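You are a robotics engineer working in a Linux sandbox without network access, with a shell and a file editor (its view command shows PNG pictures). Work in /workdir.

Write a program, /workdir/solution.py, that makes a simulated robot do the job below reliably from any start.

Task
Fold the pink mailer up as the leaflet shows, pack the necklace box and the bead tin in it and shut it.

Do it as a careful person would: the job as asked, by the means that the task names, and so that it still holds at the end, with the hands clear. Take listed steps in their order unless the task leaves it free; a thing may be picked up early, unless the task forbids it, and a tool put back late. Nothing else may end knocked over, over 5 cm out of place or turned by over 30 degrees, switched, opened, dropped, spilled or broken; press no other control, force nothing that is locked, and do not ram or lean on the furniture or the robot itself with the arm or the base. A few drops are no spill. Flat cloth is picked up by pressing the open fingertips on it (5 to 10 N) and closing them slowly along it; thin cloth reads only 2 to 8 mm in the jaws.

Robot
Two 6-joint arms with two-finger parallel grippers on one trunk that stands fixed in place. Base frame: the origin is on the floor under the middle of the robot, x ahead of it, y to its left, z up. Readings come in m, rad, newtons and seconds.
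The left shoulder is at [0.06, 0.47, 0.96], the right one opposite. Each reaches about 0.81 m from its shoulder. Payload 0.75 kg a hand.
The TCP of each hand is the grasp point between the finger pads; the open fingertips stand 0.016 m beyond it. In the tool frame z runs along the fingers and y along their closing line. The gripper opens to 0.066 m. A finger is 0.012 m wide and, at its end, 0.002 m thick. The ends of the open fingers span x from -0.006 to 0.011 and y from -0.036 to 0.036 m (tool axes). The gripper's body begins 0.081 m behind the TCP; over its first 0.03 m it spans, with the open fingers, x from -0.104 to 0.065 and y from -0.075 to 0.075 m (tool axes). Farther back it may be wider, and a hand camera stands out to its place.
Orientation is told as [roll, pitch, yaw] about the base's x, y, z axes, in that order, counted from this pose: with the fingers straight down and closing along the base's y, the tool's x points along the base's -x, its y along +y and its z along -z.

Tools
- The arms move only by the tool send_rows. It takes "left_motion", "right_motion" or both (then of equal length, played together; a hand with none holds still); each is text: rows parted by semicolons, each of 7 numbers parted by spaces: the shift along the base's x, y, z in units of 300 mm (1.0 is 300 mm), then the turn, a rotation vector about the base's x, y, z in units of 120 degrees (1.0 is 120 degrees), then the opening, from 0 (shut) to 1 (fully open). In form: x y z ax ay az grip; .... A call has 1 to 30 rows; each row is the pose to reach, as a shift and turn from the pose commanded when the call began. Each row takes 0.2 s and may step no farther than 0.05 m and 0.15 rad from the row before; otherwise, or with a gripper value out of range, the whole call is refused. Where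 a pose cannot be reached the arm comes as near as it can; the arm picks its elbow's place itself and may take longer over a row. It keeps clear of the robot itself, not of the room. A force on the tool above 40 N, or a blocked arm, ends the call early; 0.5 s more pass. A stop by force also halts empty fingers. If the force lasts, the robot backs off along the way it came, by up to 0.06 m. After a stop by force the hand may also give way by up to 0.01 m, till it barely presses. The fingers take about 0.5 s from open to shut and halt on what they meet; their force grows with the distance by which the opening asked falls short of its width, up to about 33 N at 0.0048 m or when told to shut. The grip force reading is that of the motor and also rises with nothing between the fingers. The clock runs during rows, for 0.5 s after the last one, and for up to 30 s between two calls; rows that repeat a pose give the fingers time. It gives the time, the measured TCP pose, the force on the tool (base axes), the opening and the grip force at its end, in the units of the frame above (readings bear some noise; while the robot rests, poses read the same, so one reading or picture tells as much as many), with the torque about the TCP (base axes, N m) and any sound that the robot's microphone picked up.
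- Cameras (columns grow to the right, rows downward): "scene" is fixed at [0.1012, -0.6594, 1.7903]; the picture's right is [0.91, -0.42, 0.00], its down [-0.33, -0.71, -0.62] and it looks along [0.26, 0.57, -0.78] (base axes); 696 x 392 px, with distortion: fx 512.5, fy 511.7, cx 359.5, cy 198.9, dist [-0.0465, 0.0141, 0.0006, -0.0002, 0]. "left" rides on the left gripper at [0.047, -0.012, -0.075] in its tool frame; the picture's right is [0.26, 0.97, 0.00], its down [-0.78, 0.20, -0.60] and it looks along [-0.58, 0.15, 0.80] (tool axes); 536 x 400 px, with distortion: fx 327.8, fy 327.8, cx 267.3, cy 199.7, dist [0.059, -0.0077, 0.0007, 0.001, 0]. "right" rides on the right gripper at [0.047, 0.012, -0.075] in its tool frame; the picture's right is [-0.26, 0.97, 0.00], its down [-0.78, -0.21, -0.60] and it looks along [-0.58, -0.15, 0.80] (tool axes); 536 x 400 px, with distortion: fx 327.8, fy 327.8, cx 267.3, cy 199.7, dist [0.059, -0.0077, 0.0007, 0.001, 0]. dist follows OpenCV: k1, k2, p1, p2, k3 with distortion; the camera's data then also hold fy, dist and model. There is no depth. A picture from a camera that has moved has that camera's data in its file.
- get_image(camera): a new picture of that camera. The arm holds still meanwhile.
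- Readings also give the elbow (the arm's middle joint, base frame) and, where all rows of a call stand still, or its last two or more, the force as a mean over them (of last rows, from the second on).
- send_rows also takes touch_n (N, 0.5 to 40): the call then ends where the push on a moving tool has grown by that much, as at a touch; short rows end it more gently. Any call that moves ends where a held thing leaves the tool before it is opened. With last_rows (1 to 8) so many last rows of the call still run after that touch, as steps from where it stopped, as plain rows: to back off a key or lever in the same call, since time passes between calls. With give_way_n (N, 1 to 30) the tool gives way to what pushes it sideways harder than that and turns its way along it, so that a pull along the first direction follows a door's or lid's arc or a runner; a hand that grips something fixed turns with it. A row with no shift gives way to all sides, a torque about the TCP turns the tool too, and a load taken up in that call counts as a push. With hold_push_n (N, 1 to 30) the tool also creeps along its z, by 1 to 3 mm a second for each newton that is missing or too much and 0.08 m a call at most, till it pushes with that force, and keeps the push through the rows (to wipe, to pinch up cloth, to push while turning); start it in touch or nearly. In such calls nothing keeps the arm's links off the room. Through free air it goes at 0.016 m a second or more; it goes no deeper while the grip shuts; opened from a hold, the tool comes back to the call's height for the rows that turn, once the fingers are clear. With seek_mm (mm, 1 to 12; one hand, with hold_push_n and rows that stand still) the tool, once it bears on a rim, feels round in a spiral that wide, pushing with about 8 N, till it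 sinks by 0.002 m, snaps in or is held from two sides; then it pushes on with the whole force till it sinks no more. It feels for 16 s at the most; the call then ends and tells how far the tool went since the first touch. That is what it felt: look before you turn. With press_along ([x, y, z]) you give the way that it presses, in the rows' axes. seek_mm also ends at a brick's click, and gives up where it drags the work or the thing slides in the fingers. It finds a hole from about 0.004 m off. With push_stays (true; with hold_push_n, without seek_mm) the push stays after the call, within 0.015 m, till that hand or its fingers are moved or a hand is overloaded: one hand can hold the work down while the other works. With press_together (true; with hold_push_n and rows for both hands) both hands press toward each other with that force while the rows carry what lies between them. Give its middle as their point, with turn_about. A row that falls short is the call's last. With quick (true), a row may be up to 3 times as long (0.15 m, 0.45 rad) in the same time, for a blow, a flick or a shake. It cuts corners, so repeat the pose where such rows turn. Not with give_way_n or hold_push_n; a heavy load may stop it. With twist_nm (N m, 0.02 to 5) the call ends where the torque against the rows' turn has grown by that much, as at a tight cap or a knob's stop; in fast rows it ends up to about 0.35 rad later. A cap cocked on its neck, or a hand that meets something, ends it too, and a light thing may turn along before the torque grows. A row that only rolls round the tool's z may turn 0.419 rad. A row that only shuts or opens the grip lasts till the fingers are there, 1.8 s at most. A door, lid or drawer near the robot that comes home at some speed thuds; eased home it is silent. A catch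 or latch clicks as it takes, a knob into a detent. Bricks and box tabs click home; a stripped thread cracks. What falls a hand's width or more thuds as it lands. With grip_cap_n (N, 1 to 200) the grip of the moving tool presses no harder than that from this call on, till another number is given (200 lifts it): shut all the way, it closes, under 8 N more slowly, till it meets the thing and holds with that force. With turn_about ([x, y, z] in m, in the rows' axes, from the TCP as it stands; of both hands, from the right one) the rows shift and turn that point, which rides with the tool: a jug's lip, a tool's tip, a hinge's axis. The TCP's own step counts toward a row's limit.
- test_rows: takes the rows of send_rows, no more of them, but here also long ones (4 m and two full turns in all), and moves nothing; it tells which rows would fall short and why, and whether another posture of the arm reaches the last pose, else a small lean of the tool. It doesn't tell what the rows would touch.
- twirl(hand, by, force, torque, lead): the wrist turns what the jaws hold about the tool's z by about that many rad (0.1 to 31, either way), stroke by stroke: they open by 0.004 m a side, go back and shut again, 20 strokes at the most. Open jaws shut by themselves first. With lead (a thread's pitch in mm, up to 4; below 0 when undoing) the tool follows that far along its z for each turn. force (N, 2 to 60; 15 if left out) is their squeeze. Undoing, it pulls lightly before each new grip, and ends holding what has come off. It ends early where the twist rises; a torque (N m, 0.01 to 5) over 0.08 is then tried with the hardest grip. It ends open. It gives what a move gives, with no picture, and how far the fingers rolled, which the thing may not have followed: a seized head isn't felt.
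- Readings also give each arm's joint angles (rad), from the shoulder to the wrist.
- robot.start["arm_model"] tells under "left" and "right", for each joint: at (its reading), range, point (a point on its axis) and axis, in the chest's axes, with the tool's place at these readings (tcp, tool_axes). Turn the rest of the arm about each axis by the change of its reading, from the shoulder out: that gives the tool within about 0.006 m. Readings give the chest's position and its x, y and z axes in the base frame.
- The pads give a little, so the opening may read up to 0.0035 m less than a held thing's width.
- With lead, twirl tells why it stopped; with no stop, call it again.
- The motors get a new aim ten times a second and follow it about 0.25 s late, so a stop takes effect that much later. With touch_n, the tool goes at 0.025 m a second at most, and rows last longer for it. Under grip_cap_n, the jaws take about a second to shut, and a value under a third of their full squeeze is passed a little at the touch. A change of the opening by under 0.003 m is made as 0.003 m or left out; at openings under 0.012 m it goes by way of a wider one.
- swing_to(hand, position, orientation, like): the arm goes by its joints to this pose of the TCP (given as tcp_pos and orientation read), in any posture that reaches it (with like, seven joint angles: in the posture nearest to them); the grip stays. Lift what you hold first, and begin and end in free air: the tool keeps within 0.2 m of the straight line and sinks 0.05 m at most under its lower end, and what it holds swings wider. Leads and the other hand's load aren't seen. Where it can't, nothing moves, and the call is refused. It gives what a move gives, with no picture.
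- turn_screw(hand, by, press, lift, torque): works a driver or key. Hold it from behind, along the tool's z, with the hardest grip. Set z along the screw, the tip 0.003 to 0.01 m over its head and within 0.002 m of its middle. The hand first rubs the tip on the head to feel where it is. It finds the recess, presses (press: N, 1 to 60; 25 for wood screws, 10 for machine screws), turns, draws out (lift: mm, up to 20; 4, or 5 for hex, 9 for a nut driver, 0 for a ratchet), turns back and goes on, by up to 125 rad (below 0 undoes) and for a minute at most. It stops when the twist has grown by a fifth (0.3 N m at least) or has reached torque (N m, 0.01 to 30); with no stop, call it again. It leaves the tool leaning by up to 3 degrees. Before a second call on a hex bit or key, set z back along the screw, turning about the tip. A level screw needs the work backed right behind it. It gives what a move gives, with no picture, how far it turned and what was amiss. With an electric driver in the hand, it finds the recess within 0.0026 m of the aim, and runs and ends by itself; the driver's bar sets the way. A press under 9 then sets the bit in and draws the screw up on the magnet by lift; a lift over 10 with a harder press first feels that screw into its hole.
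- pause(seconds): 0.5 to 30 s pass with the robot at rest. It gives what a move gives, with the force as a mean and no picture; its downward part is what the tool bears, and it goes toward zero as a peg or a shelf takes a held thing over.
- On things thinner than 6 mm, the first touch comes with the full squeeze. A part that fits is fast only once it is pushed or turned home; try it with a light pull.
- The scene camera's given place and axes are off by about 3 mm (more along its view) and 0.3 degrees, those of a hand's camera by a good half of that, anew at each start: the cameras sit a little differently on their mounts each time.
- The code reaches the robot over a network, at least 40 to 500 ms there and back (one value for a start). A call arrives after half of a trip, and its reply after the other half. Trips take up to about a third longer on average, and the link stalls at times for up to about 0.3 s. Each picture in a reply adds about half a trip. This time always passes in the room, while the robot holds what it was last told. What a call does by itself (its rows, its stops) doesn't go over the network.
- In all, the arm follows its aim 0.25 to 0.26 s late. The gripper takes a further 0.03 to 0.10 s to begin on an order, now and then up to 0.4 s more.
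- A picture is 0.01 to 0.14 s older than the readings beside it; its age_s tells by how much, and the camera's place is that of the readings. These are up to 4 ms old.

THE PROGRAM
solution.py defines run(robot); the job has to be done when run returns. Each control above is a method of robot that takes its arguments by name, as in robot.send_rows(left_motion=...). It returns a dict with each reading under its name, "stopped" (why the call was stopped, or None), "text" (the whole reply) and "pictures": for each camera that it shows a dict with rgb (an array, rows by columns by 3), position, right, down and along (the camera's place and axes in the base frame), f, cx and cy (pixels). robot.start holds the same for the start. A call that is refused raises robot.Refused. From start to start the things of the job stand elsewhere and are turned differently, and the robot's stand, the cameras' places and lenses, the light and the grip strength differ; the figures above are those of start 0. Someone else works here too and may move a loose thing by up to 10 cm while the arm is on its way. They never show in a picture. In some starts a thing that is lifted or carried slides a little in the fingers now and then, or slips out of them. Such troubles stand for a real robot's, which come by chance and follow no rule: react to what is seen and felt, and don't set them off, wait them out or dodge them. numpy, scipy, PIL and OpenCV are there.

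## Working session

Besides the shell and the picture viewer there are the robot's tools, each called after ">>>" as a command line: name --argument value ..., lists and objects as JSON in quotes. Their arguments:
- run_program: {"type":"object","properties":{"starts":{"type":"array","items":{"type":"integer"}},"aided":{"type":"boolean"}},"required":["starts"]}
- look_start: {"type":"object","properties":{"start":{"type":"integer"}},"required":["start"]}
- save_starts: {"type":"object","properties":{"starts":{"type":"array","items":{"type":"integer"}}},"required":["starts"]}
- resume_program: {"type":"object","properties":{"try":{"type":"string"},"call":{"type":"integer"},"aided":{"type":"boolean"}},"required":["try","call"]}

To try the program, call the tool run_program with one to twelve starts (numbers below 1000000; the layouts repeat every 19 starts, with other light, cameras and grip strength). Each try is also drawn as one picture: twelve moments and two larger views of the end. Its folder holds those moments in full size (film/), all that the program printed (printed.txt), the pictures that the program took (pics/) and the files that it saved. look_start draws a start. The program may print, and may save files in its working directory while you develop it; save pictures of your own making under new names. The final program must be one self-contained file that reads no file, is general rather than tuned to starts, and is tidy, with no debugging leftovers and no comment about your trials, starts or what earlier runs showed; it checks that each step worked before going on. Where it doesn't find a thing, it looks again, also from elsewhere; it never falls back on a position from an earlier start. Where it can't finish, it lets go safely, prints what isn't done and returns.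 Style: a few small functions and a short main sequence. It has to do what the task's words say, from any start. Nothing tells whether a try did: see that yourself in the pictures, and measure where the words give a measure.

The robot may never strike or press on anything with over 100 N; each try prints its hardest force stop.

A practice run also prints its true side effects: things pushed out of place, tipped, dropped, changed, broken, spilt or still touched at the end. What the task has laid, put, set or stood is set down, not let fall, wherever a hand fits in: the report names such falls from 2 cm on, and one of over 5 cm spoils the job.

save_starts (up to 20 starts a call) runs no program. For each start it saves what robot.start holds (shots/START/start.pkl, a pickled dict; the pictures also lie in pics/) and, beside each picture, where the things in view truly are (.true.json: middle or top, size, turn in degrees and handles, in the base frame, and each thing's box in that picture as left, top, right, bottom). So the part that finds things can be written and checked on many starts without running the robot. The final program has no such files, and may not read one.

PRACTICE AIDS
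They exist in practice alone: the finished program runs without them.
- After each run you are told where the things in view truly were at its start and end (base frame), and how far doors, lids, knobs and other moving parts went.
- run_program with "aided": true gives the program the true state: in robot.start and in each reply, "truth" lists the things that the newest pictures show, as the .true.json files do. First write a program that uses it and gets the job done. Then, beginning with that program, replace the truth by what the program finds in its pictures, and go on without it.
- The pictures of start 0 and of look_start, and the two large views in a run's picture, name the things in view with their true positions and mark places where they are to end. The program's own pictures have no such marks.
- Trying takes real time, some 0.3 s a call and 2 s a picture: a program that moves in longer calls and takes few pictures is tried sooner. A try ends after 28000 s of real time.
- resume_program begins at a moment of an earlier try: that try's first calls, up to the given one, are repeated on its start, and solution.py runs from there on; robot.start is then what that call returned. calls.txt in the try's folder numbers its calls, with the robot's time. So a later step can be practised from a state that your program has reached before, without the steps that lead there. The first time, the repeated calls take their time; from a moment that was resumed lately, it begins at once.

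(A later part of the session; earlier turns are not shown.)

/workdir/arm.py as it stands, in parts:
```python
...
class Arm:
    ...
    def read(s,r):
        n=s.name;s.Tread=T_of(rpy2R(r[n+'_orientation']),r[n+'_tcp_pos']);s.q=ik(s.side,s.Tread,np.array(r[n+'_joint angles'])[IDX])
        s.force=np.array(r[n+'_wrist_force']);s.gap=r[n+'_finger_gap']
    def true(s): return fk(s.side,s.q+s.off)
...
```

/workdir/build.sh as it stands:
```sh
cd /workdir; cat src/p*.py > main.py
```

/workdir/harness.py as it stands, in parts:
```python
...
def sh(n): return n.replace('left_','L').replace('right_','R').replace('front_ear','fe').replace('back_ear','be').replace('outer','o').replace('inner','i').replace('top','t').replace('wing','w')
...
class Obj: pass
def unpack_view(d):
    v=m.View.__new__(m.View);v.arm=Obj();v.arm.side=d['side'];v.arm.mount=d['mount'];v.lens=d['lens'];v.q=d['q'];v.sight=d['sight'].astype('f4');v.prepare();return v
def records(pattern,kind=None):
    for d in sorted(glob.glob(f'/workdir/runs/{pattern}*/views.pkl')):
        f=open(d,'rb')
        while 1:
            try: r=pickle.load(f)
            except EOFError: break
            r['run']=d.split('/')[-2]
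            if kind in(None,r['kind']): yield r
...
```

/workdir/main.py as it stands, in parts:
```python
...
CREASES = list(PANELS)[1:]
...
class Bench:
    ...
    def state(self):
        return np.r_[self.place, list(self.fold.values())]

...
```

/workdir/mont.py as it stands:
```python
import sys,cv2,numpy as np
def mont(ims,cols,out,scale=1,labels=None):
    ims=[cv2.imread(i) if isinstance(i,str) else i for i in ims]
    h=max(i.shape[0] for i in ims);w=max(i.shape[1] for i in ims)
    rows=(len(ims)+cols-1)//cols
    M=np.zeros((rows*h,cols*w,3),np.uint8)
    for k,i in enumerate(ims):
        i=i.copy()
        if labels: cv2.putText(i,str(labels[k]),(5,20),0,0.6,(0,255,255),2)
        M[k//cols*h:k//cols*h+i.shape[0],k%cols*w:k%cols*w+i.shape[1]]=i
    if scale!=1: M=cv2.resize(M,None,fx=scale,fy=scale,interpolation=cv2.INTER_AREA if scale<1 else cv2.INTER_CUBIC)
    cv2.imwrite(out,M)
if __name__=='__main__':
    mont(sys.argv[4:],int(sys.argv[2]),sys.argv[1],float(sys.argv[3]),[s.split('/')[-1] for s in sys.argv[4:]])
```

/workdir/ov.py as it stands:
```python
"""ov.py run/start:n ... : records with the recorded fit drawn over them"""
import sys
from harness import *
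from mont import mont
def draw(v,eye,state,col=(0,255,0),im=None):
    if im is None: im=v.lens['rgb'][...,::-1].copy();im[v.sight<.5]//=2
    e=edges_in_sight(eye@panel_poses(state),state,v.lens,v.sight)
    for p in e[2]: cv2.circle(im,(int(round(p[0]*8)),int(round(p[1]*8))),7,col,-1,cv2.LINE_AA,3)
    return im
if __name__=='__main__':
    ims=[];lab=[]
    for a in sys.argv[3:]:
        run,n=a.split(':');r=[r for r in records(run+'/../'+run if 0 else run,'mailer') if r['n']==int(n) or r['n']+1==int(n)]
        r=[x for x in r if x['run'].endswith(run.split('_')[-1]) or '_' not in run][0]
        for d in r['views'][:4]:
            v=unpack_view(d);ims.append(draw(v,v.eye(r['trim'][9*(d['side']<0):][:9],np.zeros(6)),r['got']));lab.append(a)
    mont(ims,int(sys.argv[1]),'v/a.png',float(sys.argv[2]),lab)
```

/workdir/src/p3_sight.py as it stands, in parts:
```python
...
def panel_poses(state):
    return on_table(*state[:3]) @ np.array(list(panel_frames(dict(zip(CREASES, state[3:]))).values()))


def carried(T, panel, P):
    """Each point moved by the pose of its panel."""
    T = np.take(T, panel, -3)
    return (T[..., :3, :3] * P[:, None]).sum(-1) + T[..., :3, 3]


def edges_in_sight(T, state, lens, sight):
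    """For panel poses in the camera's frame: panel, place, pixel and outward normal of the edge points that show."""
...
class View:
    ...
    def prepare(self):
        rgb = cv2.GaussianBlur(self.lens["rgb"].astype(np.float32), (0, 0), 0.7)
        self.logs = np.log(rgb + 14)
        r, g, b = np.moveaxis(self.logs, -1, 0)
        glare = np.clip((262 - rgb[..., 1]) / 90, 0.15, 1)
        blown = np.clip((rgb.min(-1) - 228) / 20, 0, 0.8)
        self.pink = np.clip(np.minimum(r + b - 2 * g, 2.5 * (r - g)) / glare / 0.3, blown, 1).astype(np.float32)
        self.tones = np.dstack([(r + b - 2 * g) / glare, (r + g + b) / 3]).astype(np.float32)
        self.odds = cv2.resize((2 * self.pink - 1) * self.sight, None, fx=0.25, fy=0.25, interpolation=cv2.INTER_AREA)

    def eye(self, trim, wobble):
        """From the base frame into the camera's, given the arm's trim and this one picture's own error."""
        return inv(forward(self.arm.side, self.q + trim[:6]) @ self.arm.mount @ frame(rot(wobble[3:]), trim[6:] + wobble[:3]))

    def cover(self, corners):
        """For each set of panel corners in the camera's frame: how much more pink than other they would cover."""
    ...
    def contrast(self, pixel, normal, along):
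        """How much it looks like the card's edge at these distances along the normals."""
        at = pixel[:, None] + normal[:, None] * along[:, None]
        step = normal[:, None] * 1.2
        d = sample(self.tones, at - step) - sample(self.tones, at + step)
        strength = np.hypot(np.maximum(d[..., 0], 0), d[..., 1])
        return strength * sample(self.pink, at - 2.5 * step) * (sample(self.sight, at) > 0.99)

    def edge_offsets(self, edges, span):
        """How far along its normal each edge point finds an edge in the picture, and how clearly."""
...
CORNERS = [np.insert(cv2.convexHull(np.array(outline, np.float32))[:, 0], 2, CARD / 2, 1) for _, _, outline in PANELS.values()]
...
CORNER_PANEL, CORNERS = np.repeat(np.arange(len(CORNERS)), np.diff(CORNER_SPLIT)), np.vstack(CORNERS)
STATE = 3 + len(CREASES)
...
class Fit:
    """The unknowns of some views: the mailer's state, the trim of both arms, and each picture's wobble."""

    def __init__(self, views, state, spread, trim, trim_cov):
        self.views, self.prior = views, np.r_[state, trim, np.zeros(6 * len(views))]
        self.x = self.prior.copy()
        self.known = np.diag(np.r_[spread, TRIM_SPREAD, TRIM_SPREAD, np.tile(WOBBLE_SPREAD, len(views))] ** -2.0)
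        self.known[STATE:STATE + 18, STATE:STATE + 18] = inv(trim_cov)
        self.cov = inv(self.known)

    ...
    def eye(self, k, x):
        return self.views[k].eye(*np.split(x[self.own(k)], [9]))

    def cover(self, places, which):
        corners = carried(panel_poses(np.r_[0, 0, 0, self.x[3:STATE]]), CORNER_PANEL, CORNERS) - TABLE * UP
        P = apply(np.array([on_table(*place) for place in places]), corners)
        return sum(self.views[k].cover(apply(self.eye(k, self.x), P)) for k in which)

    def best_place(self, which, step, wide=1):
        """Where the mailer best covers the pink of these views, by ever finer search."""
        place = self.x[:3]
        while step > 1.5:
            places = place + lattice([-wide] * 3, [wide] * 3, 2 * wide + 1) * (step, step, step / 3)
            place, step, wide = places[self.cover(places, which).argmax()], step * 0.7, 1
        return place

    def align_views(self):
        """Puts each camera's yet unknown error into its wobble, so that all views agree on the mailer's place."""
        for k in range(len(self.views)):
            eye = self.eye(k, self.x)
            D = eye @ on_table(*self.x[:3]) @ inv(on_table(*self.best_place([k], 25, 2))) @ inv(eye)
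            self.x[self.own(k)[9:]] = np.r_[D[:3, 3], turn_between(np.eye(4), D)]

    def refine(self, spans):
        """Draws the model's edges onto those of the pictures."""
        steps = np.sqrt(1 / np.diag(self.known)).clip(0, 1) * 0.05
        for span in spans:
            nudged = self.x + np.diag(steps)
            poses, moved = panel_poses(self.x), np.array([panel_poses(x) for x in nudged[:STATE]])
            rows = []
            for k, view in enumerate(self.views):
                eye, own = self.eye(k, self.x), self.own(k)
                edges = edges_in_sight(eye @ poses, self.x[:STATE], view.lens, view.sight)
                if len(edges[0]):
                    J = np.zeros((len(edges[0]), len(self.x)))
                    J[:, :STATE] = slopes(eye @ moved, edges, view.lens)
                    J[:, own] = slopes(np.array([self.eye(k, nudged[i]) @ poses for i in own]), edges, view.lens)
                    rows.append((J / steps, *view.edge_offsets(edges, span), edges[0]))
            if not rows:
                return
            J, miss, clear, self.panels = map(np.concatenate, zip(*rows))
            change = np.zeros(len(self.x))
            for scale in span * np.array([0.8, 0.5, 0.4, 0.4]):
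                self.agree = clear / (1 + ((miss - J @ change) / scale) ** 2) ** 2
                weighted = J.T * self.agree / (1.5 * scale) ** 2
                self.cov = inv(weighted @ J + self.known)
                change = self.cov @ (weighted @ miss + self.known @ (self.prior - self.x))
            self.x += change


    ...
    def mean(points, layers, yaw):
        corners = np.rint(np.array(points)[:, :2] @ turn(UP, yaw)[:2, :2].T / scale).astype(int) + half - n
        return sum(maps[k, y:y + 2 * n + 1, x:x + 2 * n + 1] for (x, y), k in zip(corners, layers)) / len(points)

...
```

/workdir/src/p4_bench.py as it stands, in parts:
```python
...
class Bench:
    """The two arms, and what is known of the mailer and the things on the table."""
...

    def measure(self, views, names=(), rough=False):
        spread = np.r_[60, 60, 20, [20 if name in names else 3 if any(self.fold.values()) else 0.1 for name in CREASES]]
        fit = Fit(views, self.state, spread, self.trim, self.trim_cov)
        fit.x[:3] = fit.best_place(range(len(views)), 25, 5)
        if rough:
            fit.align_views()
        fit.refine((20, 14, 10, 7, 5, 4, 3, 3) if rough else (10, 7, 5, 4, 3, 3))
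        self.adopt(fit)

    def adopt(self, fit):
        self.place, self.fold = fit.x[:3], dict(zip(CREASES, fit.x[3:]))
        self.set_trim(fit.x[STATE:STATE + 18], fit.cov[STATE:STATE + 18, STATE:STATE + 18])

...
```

View /workdir/v/a.png

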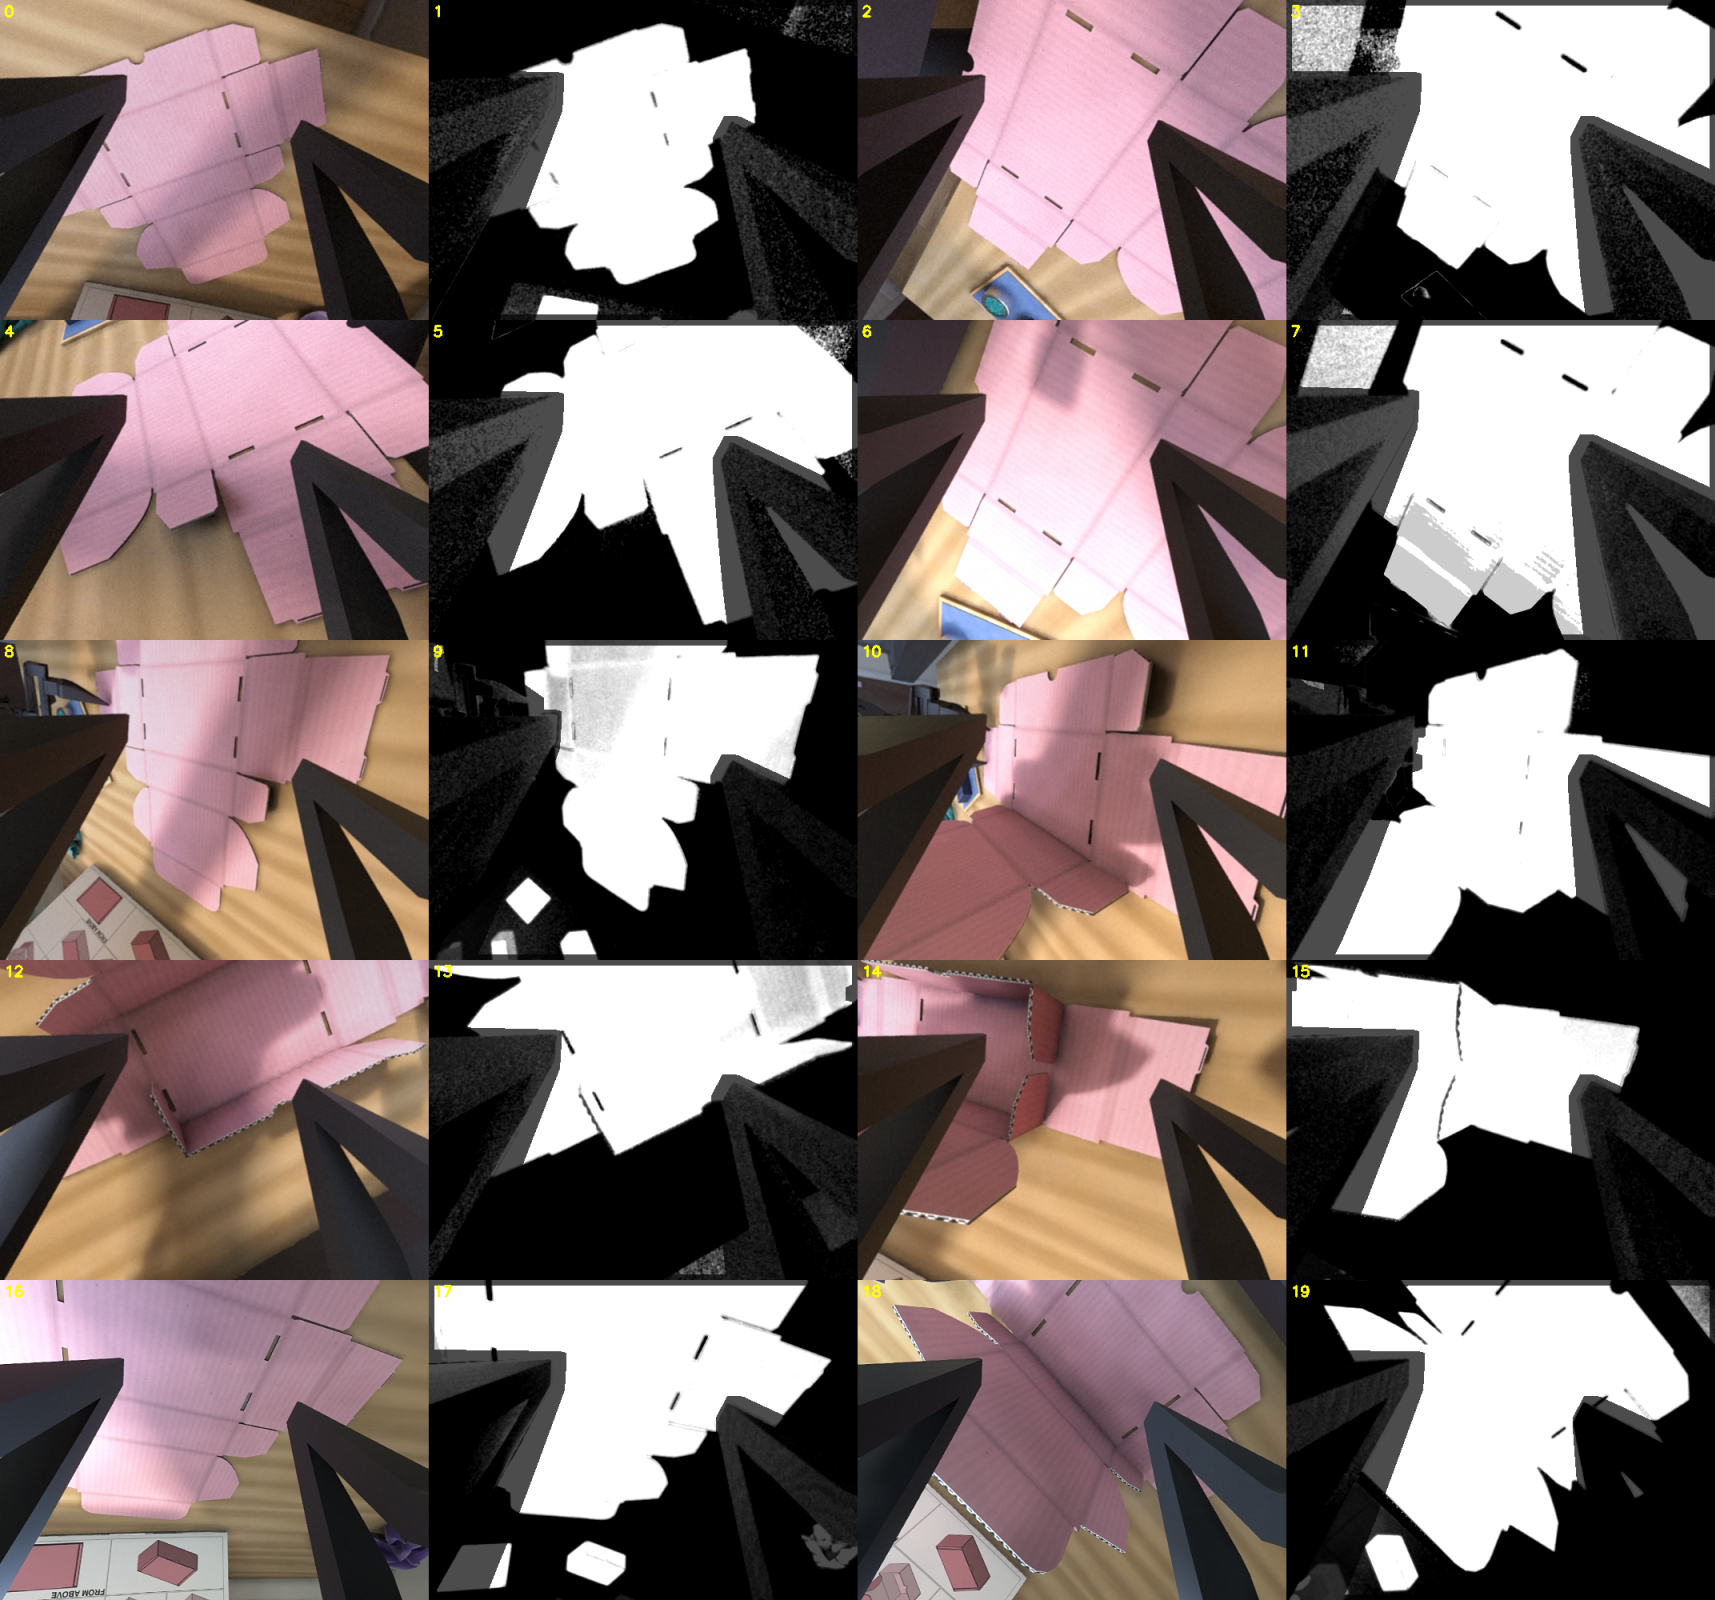

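```bash
cd /workdir && python3 - <<'EOF'
p='src/p3_sight.py';s=open(p).read()
s=s.replace("""        blown = np.clip((rgb.min(-1) - 228) / 20, 0, 0.8)
        self.pink = np.clip(np.minimum(r + b - 2 * g, 2.5 * (r - g)) / glare / 0.3, blown, 1).astype(np.float32)
""","""        blown, lit = np.clip((rgb.min(-1) - 228) / 20, 0, 0.8), np.clip((rgb[..., 0] - 45) / 30, 0, 1)
        self.pink = np.clip(np.minimum(r + b - 2 * g, 2.5 * (r - g)) / glare / 0.3, blown, lit).astype(np.float32)
""")
open(p,'w').write(s)
EOF
sh build.sh; cat > vb0.py <<'EOF'
"""reference fits: refine from the truth; cached in st/ref.pkl"""
from harness import *
import sys
def parts(f,x=None):
    x=f.x if x is None else x;P=panel_poses(x);out=[]
    for k,v in enumerate(f.views):
        T=f.eye(k,x)@P;e=edges_in_sight(T,x[:STATE],v.lens,v.sight)
        ev=np.tanh(v.contrast(*e[2:],np.array([-1.,0,1])).max(1)/.2) if len(e[0]) else np.zeros(0)
        out.append((ev,v.cover(carried(T,CORNER_PANEL,CORNERS)[None])[0],np.maximum(v.odds,0).sum(),e))
    return out
if __name__=='__main__':
  for r in records('0[56]','mailer'):
    if 'place' not in r or r['k'].get('rough'): continue
    V=[unpack_view(d) for d in r['views']];st=r['state'].copy();st[:3]=r['place']
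    sp=np.r_[8,8,2,[3]*16].astype(float)
    for i,c in enumerate(CREASES):
        if c in r['fresh']: st[3+i]=r['fold'][c]
        elif c in r['names']: sp[3+i]=20
    f=Fit(V,st,sp,r['trim'],r['trim_cov']);f.refine((7,5,4,3,3));p=parts(f);ev=np.concatenate([a[0] for a in p])
    g=Fit(V,r['state'],np.r_[60,60,20,[20 if c in r['names'] else 3 for c in CREASES]],r['trim'],r['trim_cov']);g.x[:3]=g.best_place(range(len(V)),25,5);g.refine((10,7,5,4,3,3));q=parts(g);eq=np.concatenate([a[0] for a in q])
    print(r['run'],r['n'],len(V),f'ref n{len(ev)} ev{ev.mean():.2f} cov{sum(a[1] for a in p)/sum(a[2] for a in p):.2f}',f.x[:3]-r['place'],f'| old n{len(eq)} ev{eq.mean():.2f} cov{sum(a[1] for a in q)/sum(a[2] for a in q):.2f}',g.x[:3]-f.x[:3],' '.join(f'{sh(c)}:{f.x[3+i]:.0f}/{g.x[3+i]:.0f}' for i,c in enumerate(CREASES) if abs(f.x[3+i]-g.x[3+i])>7))
EOF
python3 vb0.py | cut -c1-170
```

```text
057_start2 65 2 ref n539 ev0.91 cov0.97 [-0.1  0.   0.7] | old n539 ev0.91 cov0.97 [-0.  0.  0.] 
057_start2 87 2 ref n326 ev0.92 cov1.00 [-0.7  0.1  0.4] | old n326 ev0.92 cov1.00 [-0.2  0.   0. ] 
057_start2 109 2 ref n478 ev0.90 cov0.99 [ 0.3 -0.3  1.2] | old n478 ev0.90 cov0.99 [-0.1 -0.   0. ] 
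057_start2 129 2 ref n535 ev0.91 cov0.95 [0.3 0.3 0.5] | old n536 ev0.91 cov0.95 [0. 0. 0.] 
059_start2 58 1 ref n213 ev0.91 cov0.99 [-1.5  0.2  0.8] | old n212 ev0.91 cov0.99 [-0.  0.  0.] 
059_start2 70 1 ref n245 ev0.91 cov0.99 [-0.5 -0.3  1.1] | old n245 ev0.91 cov0.99 [-0. -0.  0.] 
059_start2 79 1 ref n300 ev0.90 cov0.94 [-0.3  0.9  0.5] | old n300 ev0.90 cov0.94 [ 0.1 -0.1  0. ] 
059_start2 91 1 ref n172 ev0.94 cov0.99 [-1.3 -0.4  0.8] | old n172 ev0.94 cov0.99 [-0.6  0.   0.1] 
059_start2 100 1 ref n268 ev0.90 cov0.99 [-2.4 -0.1  1. ] | old n269 ev0.90 cov0.99 [-0.2  0.2  0. ] 
059_start2 117 1 ref n230 ev0.90 cov0.99 [0.5 0.1 1.1] | old n230 ev0.88 cov0.99 [0.1 0.  0. ] Lbe:-0/10
059_start2 132 1 ref n213 ev0.90 cov0.99 [1.2 0.9 0.8] | old n213 ev0.88 cov0.99 [ 0.2 -0.1  0.1] 
059_start2 152 1 ref n233 ev0.92 cov0.99 [ 0.2 -0.5  0.6] | old n233 ev0.92 cov0.99 [-0.  -0.1  0.1] 
059_start2 184 2 ref n528 ev0.82 cov0.96 [-1.7  0.5  0.4] | old n565 ev0.74 cov0.95 [ 0.1  0.  -0. ] Rbe:-12/-25
059_start2 198 1 ref n307 ev0.79 cov0.99 [-1.6  0.6  0.2] | old n307 ev0.79 cov0.99 [ 0.2  0.1 -0. ] 
059_start2 212 1 ref n304 ev0.83 cov0.99 [-0.5 -0.6  0.9] | old n305 ev0.83 cov0.99 [ 0.1 -0.2  0. ] 
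059_start2 221 1 ref n213 ev0.74 cov0.99 [-0.7  0.   1.1] | old n216 ev0.74 cov0.99 [-0.3  0.   0. ] 
059_start2 236 1 ref n216 ev0.88 cov0.99 [-0.2  1.2  1.2] | old n215 ev0.88 cov0.99 [0.1 0.3 0.1] 
059_start2 264 2 ref n440 ev0.81 cov0.97 [-2.2  1.1  0.7] | old n451 ev0.82 cov0.97 [ 0. -0. -0.] 
059_start2 280 1 ref n298 ev0.79 cov0.99 [-1.  -0.3  0.9] | old n296 ev0.80 cov0.98 [ 0.1  0.1 -0. ] 
059_start2 296 2 ref n581 ev0.67 cov0.98 [-0.5  0.5  1.2] | old n580 ev0.78 cov0.99 [ 0.2 -0.2  0. ] 
059_start2 317 2 ref n716 ev0.72 cov0.99 [-1.  -0.6  1.1] | old n717 ev0.72 cov0.99 [0. 0. 0.] 
059_start2 334 2 ref n762 ev0.79 cov0.95 [-1.4 -0.4  0.3] | old n762 ev0.79 cov0.95 [-0.4 -0.1  0. ] 
059_start2 351 2 ref n722 ev0.85 cov0.99 [-1.   0.5  1.2] | old n728 ev0.85 cov0.99 [-0. -0. -0.] 
059_start2 365 1 ref n283 ev0.85 cov0.97 [-0.1  0.5  1.1] | old n293 ev0.86 cov0.97 [ 0.2 -0.6  0. ] 
059_start2 383 1 ref n357 ev0.83 cov0.99 [-0.7 -0.8  1.2] | old n357 ev0.83 cov0.99 [ 0.1 -0.1  0. ] 
059_start2 402 1 ref n333 ev0.85 cov0.99 [-0.4 -0.6  1.3] | old n332 ev0.85 cov0.99 [ 0.   0.1 -0. ] 
059_start2 420 1 ref n329 ev0.84 cov0.99 [-0.5 -0.6  1.5] | old n331 ev0.83 cov0.99 [ 0.5 -0.1 -0. ] 
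059_start2 433 1 ref n317 ev0.82 cov0.99 [ 0.  -0.3  1.4] | old n317 ev0.81 cov0.99 [-0.2  0.4  0. ] 
061_start1 62 1 ref n173 ev0.95 cov1.00 [-0.9  4.7  0.1] | old n173 ev0.95 cov0.99 [-0.2  0.4  0. ] 
061_start1 73 1 ref n196 ev0.97 cov0.99 [-0.4  4.6  0.5] | old n196 ev0.97 cov0.99 [-0.1  0.4  0. ] 
061_start1 86 1 ref n320 ev0.95 cov0.99 [-1.9  4.7 -0.1] | old n320 ev0.95 cov0.99 [-0.3  0.1 -0. ] 
061_start1 98 1 ref n151 ev0.98 cov0.98 [-1.7  4.6  0.5] | old n150 ev0.97 cov0.98 [-0.2  0.4  0. ] 
061_start1 110 1 ref n151 ev0.97 cov0.99 [-1.5  4.4 -0.2] | old n151 ev0.97 cov0.99 [-0.2  0.4 -0. ] 
061_start1 126 1 ref n218 ev0.96 cov0.99 [-0.6  3.9  0.5] | old n217 ev0.92 cov0.99 [-0.2  0.1  0.1] Lbe:5/16
061_start1 144 1 ref n196 ev0.97 cov0.99 [-1.6  4.1  0.6] | old n195 ev0.97 cov0.99 [-0.2  0.1 -0. ] 
061_start1 176 2 ref n532 ev0.76 cov0.98 [0.8 5.2 0.5] | old n561 ev0.72 cov0.98 [0.1 0.1 0. ] Rbe:-12/-29
061_start1 190 1 ref n291 ev0.79 cov0.99 [-0.5  4.2  0. ] | old n290 ev0.79 cov0.99 [ 0.4  0.4 -0. ] 
061_start1 200 1 ref n277 ev0.79 cov0.99 [-0.1  3.9  0.2] | old n277 ev0.79 cov0.99 [ 0.2  0.6 -0.1] 
061_start1 219 1 ref n196 ev0.86 cov0.99 [-2.3  3.6  0.6] | old n195 ev0.86 cov0.99 [-0.   0.1 -0. ] 
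061_start13 65 1 ref n188 ev0.83 cov0.99 [1.2 1.2 0.2] | old n188 ev0.83 cov0.99 [-0.   0.1  0. ] 
061_start13 76 1 ref n275 ev0.92 cov0.97 [0.4 2.9 0.3] | old n275 ev0.92 cov0.97 [-0.1  0.2  0. ] 
061_start13 88 1 ref n329 ev0.91 cov0.94 [1.3 2.2 0.3] | old n329 ev0.91 cov0.94 [0.3 0.1 0. ] 
061_start13 100 1 ref n308 ev0.94 cov0.99 [0.7 2.5 0.7] | old n309 ev0.94 cov0.99 [0.3 0.2 0. ] 
061_start13 111 1 ref n224 ev0.94 cov0.99 [1.3 2.  0.1] | old n225 ev0.94 cov0.99 [ 0.4  0.5 -0. ] 
061_start13 125 1 ref n279 ev0.93 cov0.94 [1.3 3.6 0.7] | old n280 ev0.93 cov0.94 [0.3 0.3 0.1] 
061_start13 155 2 ref n526 ev0.80 cov0.97 [1.6 3.3 0.2] | old n538 ev0.76 cov0.96 [0.3 0.3 0. ] Rbe:-10/-30
061_start13 172 1 ref n306 ev0.77 cov0.98 [ 0.7  2.2 -0.1] | old n306 ev0.77 cov0.99 [ 0.1 -0.  -0. ] 
061_start13 186 1 ref n308 ev0.79 cov0.99 [ 0.9  2.6 -0.2] | old n309 ev0.79 cov0.99 [ 0.1  0.2 -0. ] 
061_start13 196 1 ref n286 ev0.77 cov0.99 [1.  2.3 0.3] | old n286 ev0.76 cov0.99 [-0.   0.2  0. ] 
061_start13 216 1 ref n321 ev0.85 cov0.98 [0.8 3.6 1.1] | old n323 ev0.85 cov0.98 [0.2 0.1 0. ] 
061_start13 247 2 ref n474 ev0.73 cov0.98 [1.  2.4 0.5] | old n485 ev0.70 cov0.98 [ 0.8 -0.  -0.2] Rfe:-16/-23
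061_start13 265 2 ref n553 ev0.68 cov0.98 [0.5 1.5 0.3] | old n551 ev0.63 cov0.99 [0.2 0.2 0. ] 
061_start13 287 2 ref n856 ev0.74 cov0.98 [0.2 1.4 0.5] | old n858 ev0.74 cov0.98 [-0.2 -0.2  0. ] 
061_start13 310 2 ref n755 ev0.70 cov0.95 [ 0.9  2.7 -0.1] | old n764 ev0.71 cov0.96 [-0.2  0.3 -0. ] 
061_start13 335 2 ref n670 ev0.84 cov0.98 [1.7 2.  0.2] | old n675 ev0.83 cov0.98 [ 0.2  0.2 -0. ] 
061_start13 354 1 ref n303 ev0.78 cov0.99 [2.1 2.  0.7] | old n305 ev0.78 cov0.99 [0.3 0.3 0.1] 
061_start13 375 1 ref n269 ev0.74 cov0.98 [-0.   3.2  0.5] | old n267 ev0.74 cov0.98 [-0.1  0.2  0. ] 
061_start13 413 2 ref n689 ev0.80 cov0.99 [3.5 1.7 0.6] | old n700 ev0.80 cov0.99 [0.2 0.1 0. ] 
061_start13 435 1 ref n276 ev0.76 cov0.99 [3.3 1.7 0.7] | old n240 ev0.20 cov0.83 [ 14.9  14.9 -57.4] Lo:90/6 Lt:79/10 Li:100/10
061_start13 453 1 ref n269 ev0.64 cov0.96 [1.5 3.2 0.7] | old n136 ev0.25 cov0.61 [-90.4 -43.9 -46. ] Lo:89/17 Lt:79/10 Li:100/8
061_start13 469 1 ref n287 ev0.76 cov0.99 [3.4 1.  0.7] | old n250 ev0.38 cov0.78 [ -4.4 -98.7   0.3] Lo:90/6 Lt:79/16 Li:100/15
061_start13 487 1 ref n284 ev0.75 cov0.99 [3.2 1.1 0.8] | old n257 ev0.24 cov0.81 [ 11.8   7.6 -57.8] Lo:90/6 Lt:79/10 Li:100/10
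061_start13 504 1 ref n215 ev0.70 cov0.98 [1.5 3.1 0.6] | old n104 ev0.24 cov0.67 [-58.5 -90.7 -23.3] Lo:89/10 Lt:79/8 Li:100/8
061_start8 60 1 ref n150 ev0.81 cov0.97 [-3.1  1.  -0.1] | old n139 ev0.21 cov0.98 [ 19.8  35.1 -10.7] 
061_start8 68 1 ref n243 ev0.91 cov0.96 [-3.   1.4 -0.2] | old n243 ev0.91 cov0.96 [-0.3 -0.1  0. ] 
061_start8 80 1 ref n293 ev0.94 cov0.97 [-3.6  2.1  0.7] | old n293 ev0.93 cov0.97 [-0.2  0.   0. ] 
061_start8 87 1 ref n309 ev0.84 cov0.87 [-3.6  1.8  0.5] | old n308 ev0.83 cov0.87 [-0.1 -0.2  0.1] 
061_start8 106 1 ref n230 ev0.86 cov0.96 [-3.1  0.7  0.3] | old n230 ev0.86 cov0.96 [-0.2  0.1 -0. ] 
061_start8 136 2 ref n575 ev0.81 cov0.95 [-2.1  0.9  0.1] | old n593 ev0.75 cov0.94 [-0.4  0.2 -0.1] Rbe:-9/-30
061_start8 150 1 ref n302 ev0.80 cov0.98 [-4.2  1.4  0.2] | old n301 ev0.80 cov0.99 [ 0.4  0.1 -0.1] 
061_start8 160 1 ref n277 ev0.77 cov0.98 [-3.8  2.1  0.2] | old n277 ev0.77 cov0.98 [-0.1  0.3 -0.1] 
061_start8 176 1 ref n257 ev0.91 cov0.98 [-3.6  2.7  0.4] | old n258 ev0.91 cov0.98 [-0.5  0.1  0. ] 
061_start8 204 2 ref n428 ev0.77 cov0.98 [-3.2  3.3 -0.3] | old n444 ev0.63 cov0.97 [-0.4 -4.   0. ] Rfe:-11/-19
061_start8 218 1 ref n304 ev0.73 cov0.97 [-4.4  2.5  0.3] | old n321 ev0.69 cov0.94 [-0.2 -1.   0.1] Lfe:21/9
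061_start8 240 2 ref n714 ev0.76 cov0.97 [-3.4  1.6  0.2] | old n714 ev0.76 cov0.97 [-0.2  0.  -0. ] 
061_start8 259 2 ref n659 ev0.76 cov0.97 [-2.8  2.3 -0.2] | old n664 ev0.73 cov0.97 [-0.2 -0.4  0. ] Lbe:37/91
061_start8 281 2 ref n667 ev0.59 cov0.85 [-3.5  1.4 -0.1] | old n694 ev0.36 cov0.94 [ 5.4  6.6 -2.3] back:84/77 Lbe:91/83
061_start8 305 2 ref n686 ev0.76 cov0.97 [-2.5  1.2  0.6] | old n674 ev0.75 cov0.97 [-0.2 -0.1  0. ] 
061_start8 328 2 ref n761 ev0.70 cov0.94 [-2.6  1.1  0.7] | old n763 ev0.70 cov0.93 [0.2 0.6 0. ] 
061_start8 349 2 ref n659 ev0.86 cov0.97 [-2.5  1.   0.5] | old n663 ev0.86 cov0.97 [-0.  -0.4 -0. ] 
061_start8 370 1 ref n297 ev0.82 cov0.98 [-2.2 -0.2  0.4] | old n296 ev0.82 cov0.98 [-0.3  0.6 -0.1] 
061_start8 405 2 ref n751 ev0.84 cov0.98 [-2.9  1.3  0.1] | old n752 ev0.74 cov0.83 [ 0.2  0.1 -0.1] Lo:0/89 Li:3/96
061_start8 444 2 ref n725 ev0.72 cov0.79 [-1.9  0.9  0.2] | old n565 ev0.21 cov0.80 [-17.2  42.3 -20.6] Li:3/88
061_start8 476 2 ref n636 ev0.72 cov0.81 [-2.4  1.2  0.2] | old n705 ev0.75 cov0.82 [-0.  -0.1  0. ] Lo:93/85 Li:3/92
```

```bash
cd /workdir && python3 - <<'EOF'
p='src/p3_sight.py';s=open(p).read()
s=s.replace('''    def refine(self, spans):
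''','''    def evidence(self, x, play):
        """For each edge point in sight its panel and how well the pictures bear it out, and the pink that is covered."""
        poses, panels, found, covered = panel_poses(x), [[]], [[]], 0
        for k, view in enumerate(self.views):
            T = self.eye(k, x) @ poses
            panel, _, pixel, normal = edges_in_sight(T, x[:STATE], view.lens, view.sight)
            covered += view.cover([carried(T, CORNER_PANEL, CORNERS)])[0]
            if len(panel):
                panels.append(panel)
                found.append(np.tanh(view.contrast(pixel, normal, np.arange(-play, play + 1.0)).max(1) / 0.2))
        return np.concatenate(panels), np.concatenate(found), covered

    def merit(self, x, play=1):
        _, found, covered = self.evidence(x, play)
        return (found - 0.45).sum() + 0.08 * covered

    def try_places(self, places):
        """Starts from each of these places and keeps the outcome that fits best."""
        start, outcomes = self.x, []
        for place in places:
            self.x = np.r_[place, start[3:]]
            self.refine((12, 7, 4))
            outcomes.append(self.x)
        self.x = max(outcomes, key=self.merit)

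    def try_angles(self, name, margin):
        """Swings a crease through its whole range, and takes an angle that fits better by that margin."""
        k, options = 3 + CREASES.index(name), np.tile(self.x, (45, 1))
        options[1:, k] = np.linspace(-50 if name[-3:] in ("ear", "ing") else -5, 165, 44)
        merits = np.array([self.merit(x, 3) for x in options]) - margin * np.tanh(np.abs(options[:, k] - self.x[k]) / 15)
        if abs(options[merits.argmax(), k] - self.x[k]) > 4:
            self.x[k] = self.prior[k] = options[merits.argmax(), k]

    def search(self, names):
        """Finds the best fit, however far the mailer and its creases are from where they were thought to be."""
        for _ in range(3):
            before = self.x.copy()
            self.try_places([self.x[:3], self.best_place(range(len(self.views)), 25, 5)])
            panels, found, _ = self.evidence(self.x, 2)
            for k, name in enumerate(CREASES):
                if name in names or (0.6 - found[panels == k + 1]).sum() > 3:
                    self.try_angles(name, 3 if name in names else 8)
            self.refine((7, 5, 4, 3, 3))
            if np.abs(self.x - before)[:STATE].max() < 10 and self.trusted():
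                break

    def trusted(self):
        _, found, covered = self.evidence(self.x, 1)
        return len(found) > 100 and found.mean() > 0.6 and covered > 0.85 * sum(view.odds.clip(0).sum() for view in self.views)

    def refine(self, spans):
''')
s=s.replace("J, miss, clear, self.panels = map(","J, miss, clear = map(").replace("*view.edge_offsets(edges, span), edges[0]))","*view.edge_offsets(edges, span)))")
s=s.replace("                self.agree = clear /","                agree = clear /").replace("J.T * self.agree /","J.T * agree /").replace("            self.x += change\n","            self.x = self.x + change\n")
s=s.replace("view.cover([carried(T, CORNER_PANEL, CORNERS)])","view.cover(carried(T, CORNER_PANEL, CORNERS)[None])")
open(p,'w').write(s)
EOF
sh build.sh; cat > vb.py <<'EOF'
"""vision benchmark: vb.py pattern mode(s) ; modes: rec, jit, far, undone"""
import os
os.environ['OMP_NUM_THREADS']=os.environ['OPENBLAS_NUM_THREADS']='1'
from harness import *
import sys,multiprocessing as mp
cv2.setNumThreads(1)
def ref(r,V):
    st=r['state'].copy();st[:3]=r['place'];sp=np.r_[8,8,2,[3]*16].astype(float);known=[]
    for i,c in enumerate(CREASES):
        if c in r['fresh']: st[3+i]=r['fold'][c];known.append(i)
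        elif c in r['names']: sp[3+i]=20
    f=Fit(V,st,sp,r['trim'],r['trim_cov']);f.refine((7,5,4,3,3));return f,st,known
def one(a):
    r,mode=a;V=[unpack_view(d) for d in r['views']];f,true,known=ref(r,V);rng=np.random.default_rng(r['n']);st=r['state'].copy()
    if mode=='jit': st[:3]=r['place']+rng.uniform(-1,1,3)*(20,20,7)
    if mode=='far': a=rng.uniform(0,7);st[:3]=r['place']+(90*np.cos(a),90*np.sin(a),rng.uniform(-20,20))
    if mode=='undone':
        for c in r['names']:
            i=3+CREASES.index(c);st[i]=true[i]+rng.choice([-1,1])*rng.uniform(15,60) if true[i]>60 else true[i]+rng.uniform(15,70)
    w=Obj();w.state=st;w.trim=r['trim'];w.trim_cov=r['trim_cov'];w.fold=dict(zip(CREASES,st[3:]));t=time.process_time()
    g=Bench.fit(w,V,r['names']);t=time.process_time()-t
    e=g.x[:3]-f.x[:3];bad=[f'{sh(CREASES[i])}:{true[3+i]:.0f}/{g.x[3+i]:.0f}'+'!'*(CREASES[i] in r['names']) for i in known if abs(true[3+i]-g.x[3+i])>(12 if CREASES[i][-3:] in('top','ner') or CREASES[i] not in r['names'] else 5)]
    ok=g.trusted();_,fd,cv=g.evidence(g.x,1);err=[g.x[3+i]-true[3+i] for i in known if CREASES[i] in r['names'] and CREASES[i][-3:] not in('top','ner')]
    return t,np.abs(e).max()>2.5,bool(bad),ok,err,f"{mode} {r['run']} {r['n']} v{len(V)} trust{int(ok)} ev{fd.mean():.2f} cov{cv/sum(v.odds.clip(0).sum() for v in V):.2f} dm{g.merit(g.x)-f.merit(f.x):.0f} e{e} "+' '.join(bad)
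if __name__=='__main__':
    R=[r for r in records(sys.argv[1],'mailer') if 'place' in r and not r['k'].get('rough')]
    for mode in sys.argv[2:]:
        with mp.Pool(2) as P: O=P.map(one,[(r,mode) for r in R if mode!='undone' or r['names']],1)
        for o in O:
            if o[1] or o[2] or not o[3]: print(o[-1])
        err=np.abs(np.concatenate([o[4] for o in O]))
        print('==',mode,len(O),'time %.1f'%np.mean([o[0] for o in O]),'place wrong',sum(o[1] for o in O),'(trusted',sum(o[1] and o[3] for o in O),') crease wrong',sum(o[2] for o in O),'untrusted',sum(not o[3] for o in O),'angle err med %.1f p90 %.1f'%tuple(np.percentile(err,[50,90])),flush=True)
EOF
python3 - <<'EOF'
p='/workdir/src/p4_bench.py';s=open(p).read()
a=s.index("    def measure(self, views");b=s.index("    def adopt(")
s=s[:a]+'''    def fit(self, views, names=(), rough=False):
        spread = np.r_[60, 60, 20, [20 if name in names else 3 if any(self.fold.values()) else 0.1 for name in CREASES]]
        fit = Fit(views, self.state, spread, self.trim, self.trim_cov)
        if rough:
            fit.x[:3] = fit.best_place(range(len(views)), 25, 5)
            fit.align_views()
            fit.refine((20, 14, 10, 7, 5, 4, 3, 3))
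        else:
            fit.search(names)
        return fit

    def measure(self, views, names=(), rough=False):
        fit = self.fit(views, names, rough)
        self.adopt(fit)
        return fit.trusted()

'''+s[b:]
open(p,'w').write(s)
EOF
sh build.sh; time python3 vb.py '0[56][1-9]' rec
```

```text
rec 059_start2 264 v2 trust1 ev0.74 cov0.99 dm14 e[ 0.9 -0.5  0. ] front:92/104!
rec 059_start2 280 v1 trust1 ev0.79 cov0.99 dm4 e[0.  0.2 0. ] Lfe:11/168!
rec 061_start13 247 v2 trust1 ev0.70 cov0.97 dm-14 e[ 0.1  0.1 -0. ] Rfe:-16/-25!
rec 061_start13 435 v1 trust1 ev0.69 cov0.99 dm-13 e[ 0.2  2.8 -0.2] Lo:90/171! Lt:79/16! Li:100/3!
rec 061_start13 453 v1 trust0 ev0.33 cov0.79 dm-96 e[-49.1  33.  -85.8] Lo:90/27! Lt:79/24! Li:100/18!
rec 061_start13 469 v1 trust0 ev0.49 cov0.92 dm-99 e[ -3.7 -88.5   0.5] Lfe:90/6 Lo:90/11! Lt:79/16! Li:100/16!
rec 061_start13 487 v1 trust1 ev0.68 cov0.99 dm-6 e[ 0.4  3.  -0.1] Lo:90/166! Li:100/148!
rec 061_start13 504 v1 trust0 ev0.30 cov0.68 dm-120 e[-33.5 -84.7 -14.4] Lfe:90/-6 Lo:90/16! Lt:79/13! Li:100/12!
rec 061_start8 218 v1 trust1 ev0.73 cov0.97 dm2 e[-0.4 -0.4  0.1] Lfe:21/167!
rec 061_start8 405 v2 trust1 ev0.81 cov0.97 dm-38 e[-0.2 -0.1 -0. ] Lt:82/-8! Li:3/95!
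rec 061_start8 444 v2 trust1 ev0.79 cov0.97 dm207 e[-0.2 -0.5  0.2] Li:3/54!
== rec 84 time 0.8 place wrong 5 (trusted 2 ) crease wrong 11 untrusted 3 angle err med 0.7 p90 57.8
real	0m41.758s
user	1m19.868s
sys	0m0.857s
```

```bash
cd /workdir && python3 - <<'EOF'
p='src/p3_sight.py';s=open(p).read()
s=s.replace('''                panels.append(panel)
                found.append(np.tanh(view.contrast(pixel, normal, np.arange(-play, play + 1.0)).max(1) / 0.2))
''','''                k = np.unique((pixel // 7) @ (1, 100), return_index=True)[1]
                panels.append(panel[k])
                found.append(np.tanh(view.contrast(pixel[k], normal[k], np.arange(-play, play + 1.0)).max(1) / 0.2))
''')
s=s.replace('''np.tile(self.x, (45, 1))
        options[1:, k] = np.linspace(-50 if name[-3:] in ("ear", "ing") else -5, 165, 44)''','''np.tile(self.x, (41, 1))
        options[1:, k] = np.linspace(-45 if name.endswith(("ear", "wing")) else -3, 112, 40)''')
open(p,'w').write(s)
EOF
sh build.sh; time python3 vb.py '0[56][1-9]' rec; cat > ovb.py <<'EOF'
"""ovb.py cols scale run:n ... : new fit (green) and reference (blue)"""
import sys
from vb import *
from ov import draw
from mont import mont
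ims=[];lab=[]
for a in sys.argv[3:]:
    run,n=a.split(':');r=[r for r in records(run,'mailer') if abs(r['n']-int(n))<2 and (r['run']==run or '_' not in run)][0];V=[unpack_view(d) for d in r['views']]
    f,true,known=ref(r,V);w=Obj();w.state=r['state'];w.trim=r['trim'];w.trim_cov=r['trim_cov'];w.fold=dict(zip(CREASES,w.state[3:]));g=Bench.fit(w,V,r['names'])
    for k,v in enumerate(V[:4]):
        im=draw(v,f.eye(k,f.x),f.x[:STATE],(255,0,0));ims.append(draw(v,g.eye(k,g.x),g.x[:STATE],(0,255,0),im));lab.append(a)
mont(ims,int(sys.argv[1]),'v/a.png',float(sys.argv[2]),lab)
EOF
python3 ovb.py 3 1.2 059:264 061_start13:247 061_start13:435 061_start8:218
```

```text
rec 059_start2 264 v2 trust1 ev0.77 cov0.99 dm20 e[ 0.9 -0.4  0. ] front:92/104!
rec 059_start2 280 v1 trust1 ev0.79 cov0.99 dm3 e[ 0.1  0.2 -0. ] Lfe:11/30!
rec 061_start13 247 v2 trust1 ev0.72 cov0.97 dm-10 e[ 0.1  0.1 -0. ] Rfe:-16/-25!
rec 061_start13 435 v1 trust0 ev0.44 cov0.97 dm-68 e[15.9 -0.8 -0.5] Lo:90/99! Lt:79/10! Li:100/10!
rec 061_start13 453 v1 trust0 ev0.34 cov0.79 dm-81 e[-48.5  33.3 -84.1] Lo:90/36! Lt:79/16! Li:100/16!
rec 061_start13 469 v1 trust0 ev0.48 cov0.91 dm-77 e[ -2.5 -71.4   0.5] Lfe:90/5 Lo:90/11! Lt:79/25! Li:100/24!
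rec 061_start13 487 v1 trust0 ev0.31 cov0.88 dm-107 e[ 27.3  36.9 -89.9] Lt:79/10! Li:100/10!
rec 061_start13 504 v1 trust0 ev0.32 cov0.68 dm-103 e[-34.1 -87.  -15.9] Lfe:90/-9 Lo:90/12! Lt:79/15! Li:100/15!
rec 061_start8 218 v1 trust1 ev0.73 cov0.97 dm0 e[-0.3 -0.8  0.1] Lfe:21/30!
rec 061_start8 405 v2 trust1 ev0.82 cov0.97 dm-28 e[-0.1 -0.  -0. ] Lt:82/-4! Li:3/93!
rec 061_start8 444 v2 trust1 ev0.80 cov0.97 dm181 e[-0.4 -0.2  0.1] Li:3/90!
rec 061_start8 476 v2 trust1 ev0.79 cov0.97 dm191 e[-0.1 -0.4  0. ] Li:3/93!
== rec 84 time 0.7 place wrong 5 (trusted 0 ) crease wrong 12 untrusted 5 angle err med 0.7 p90 9.3
real	0m35.605s
user	1m8.653s
sys	0m0.909s
```

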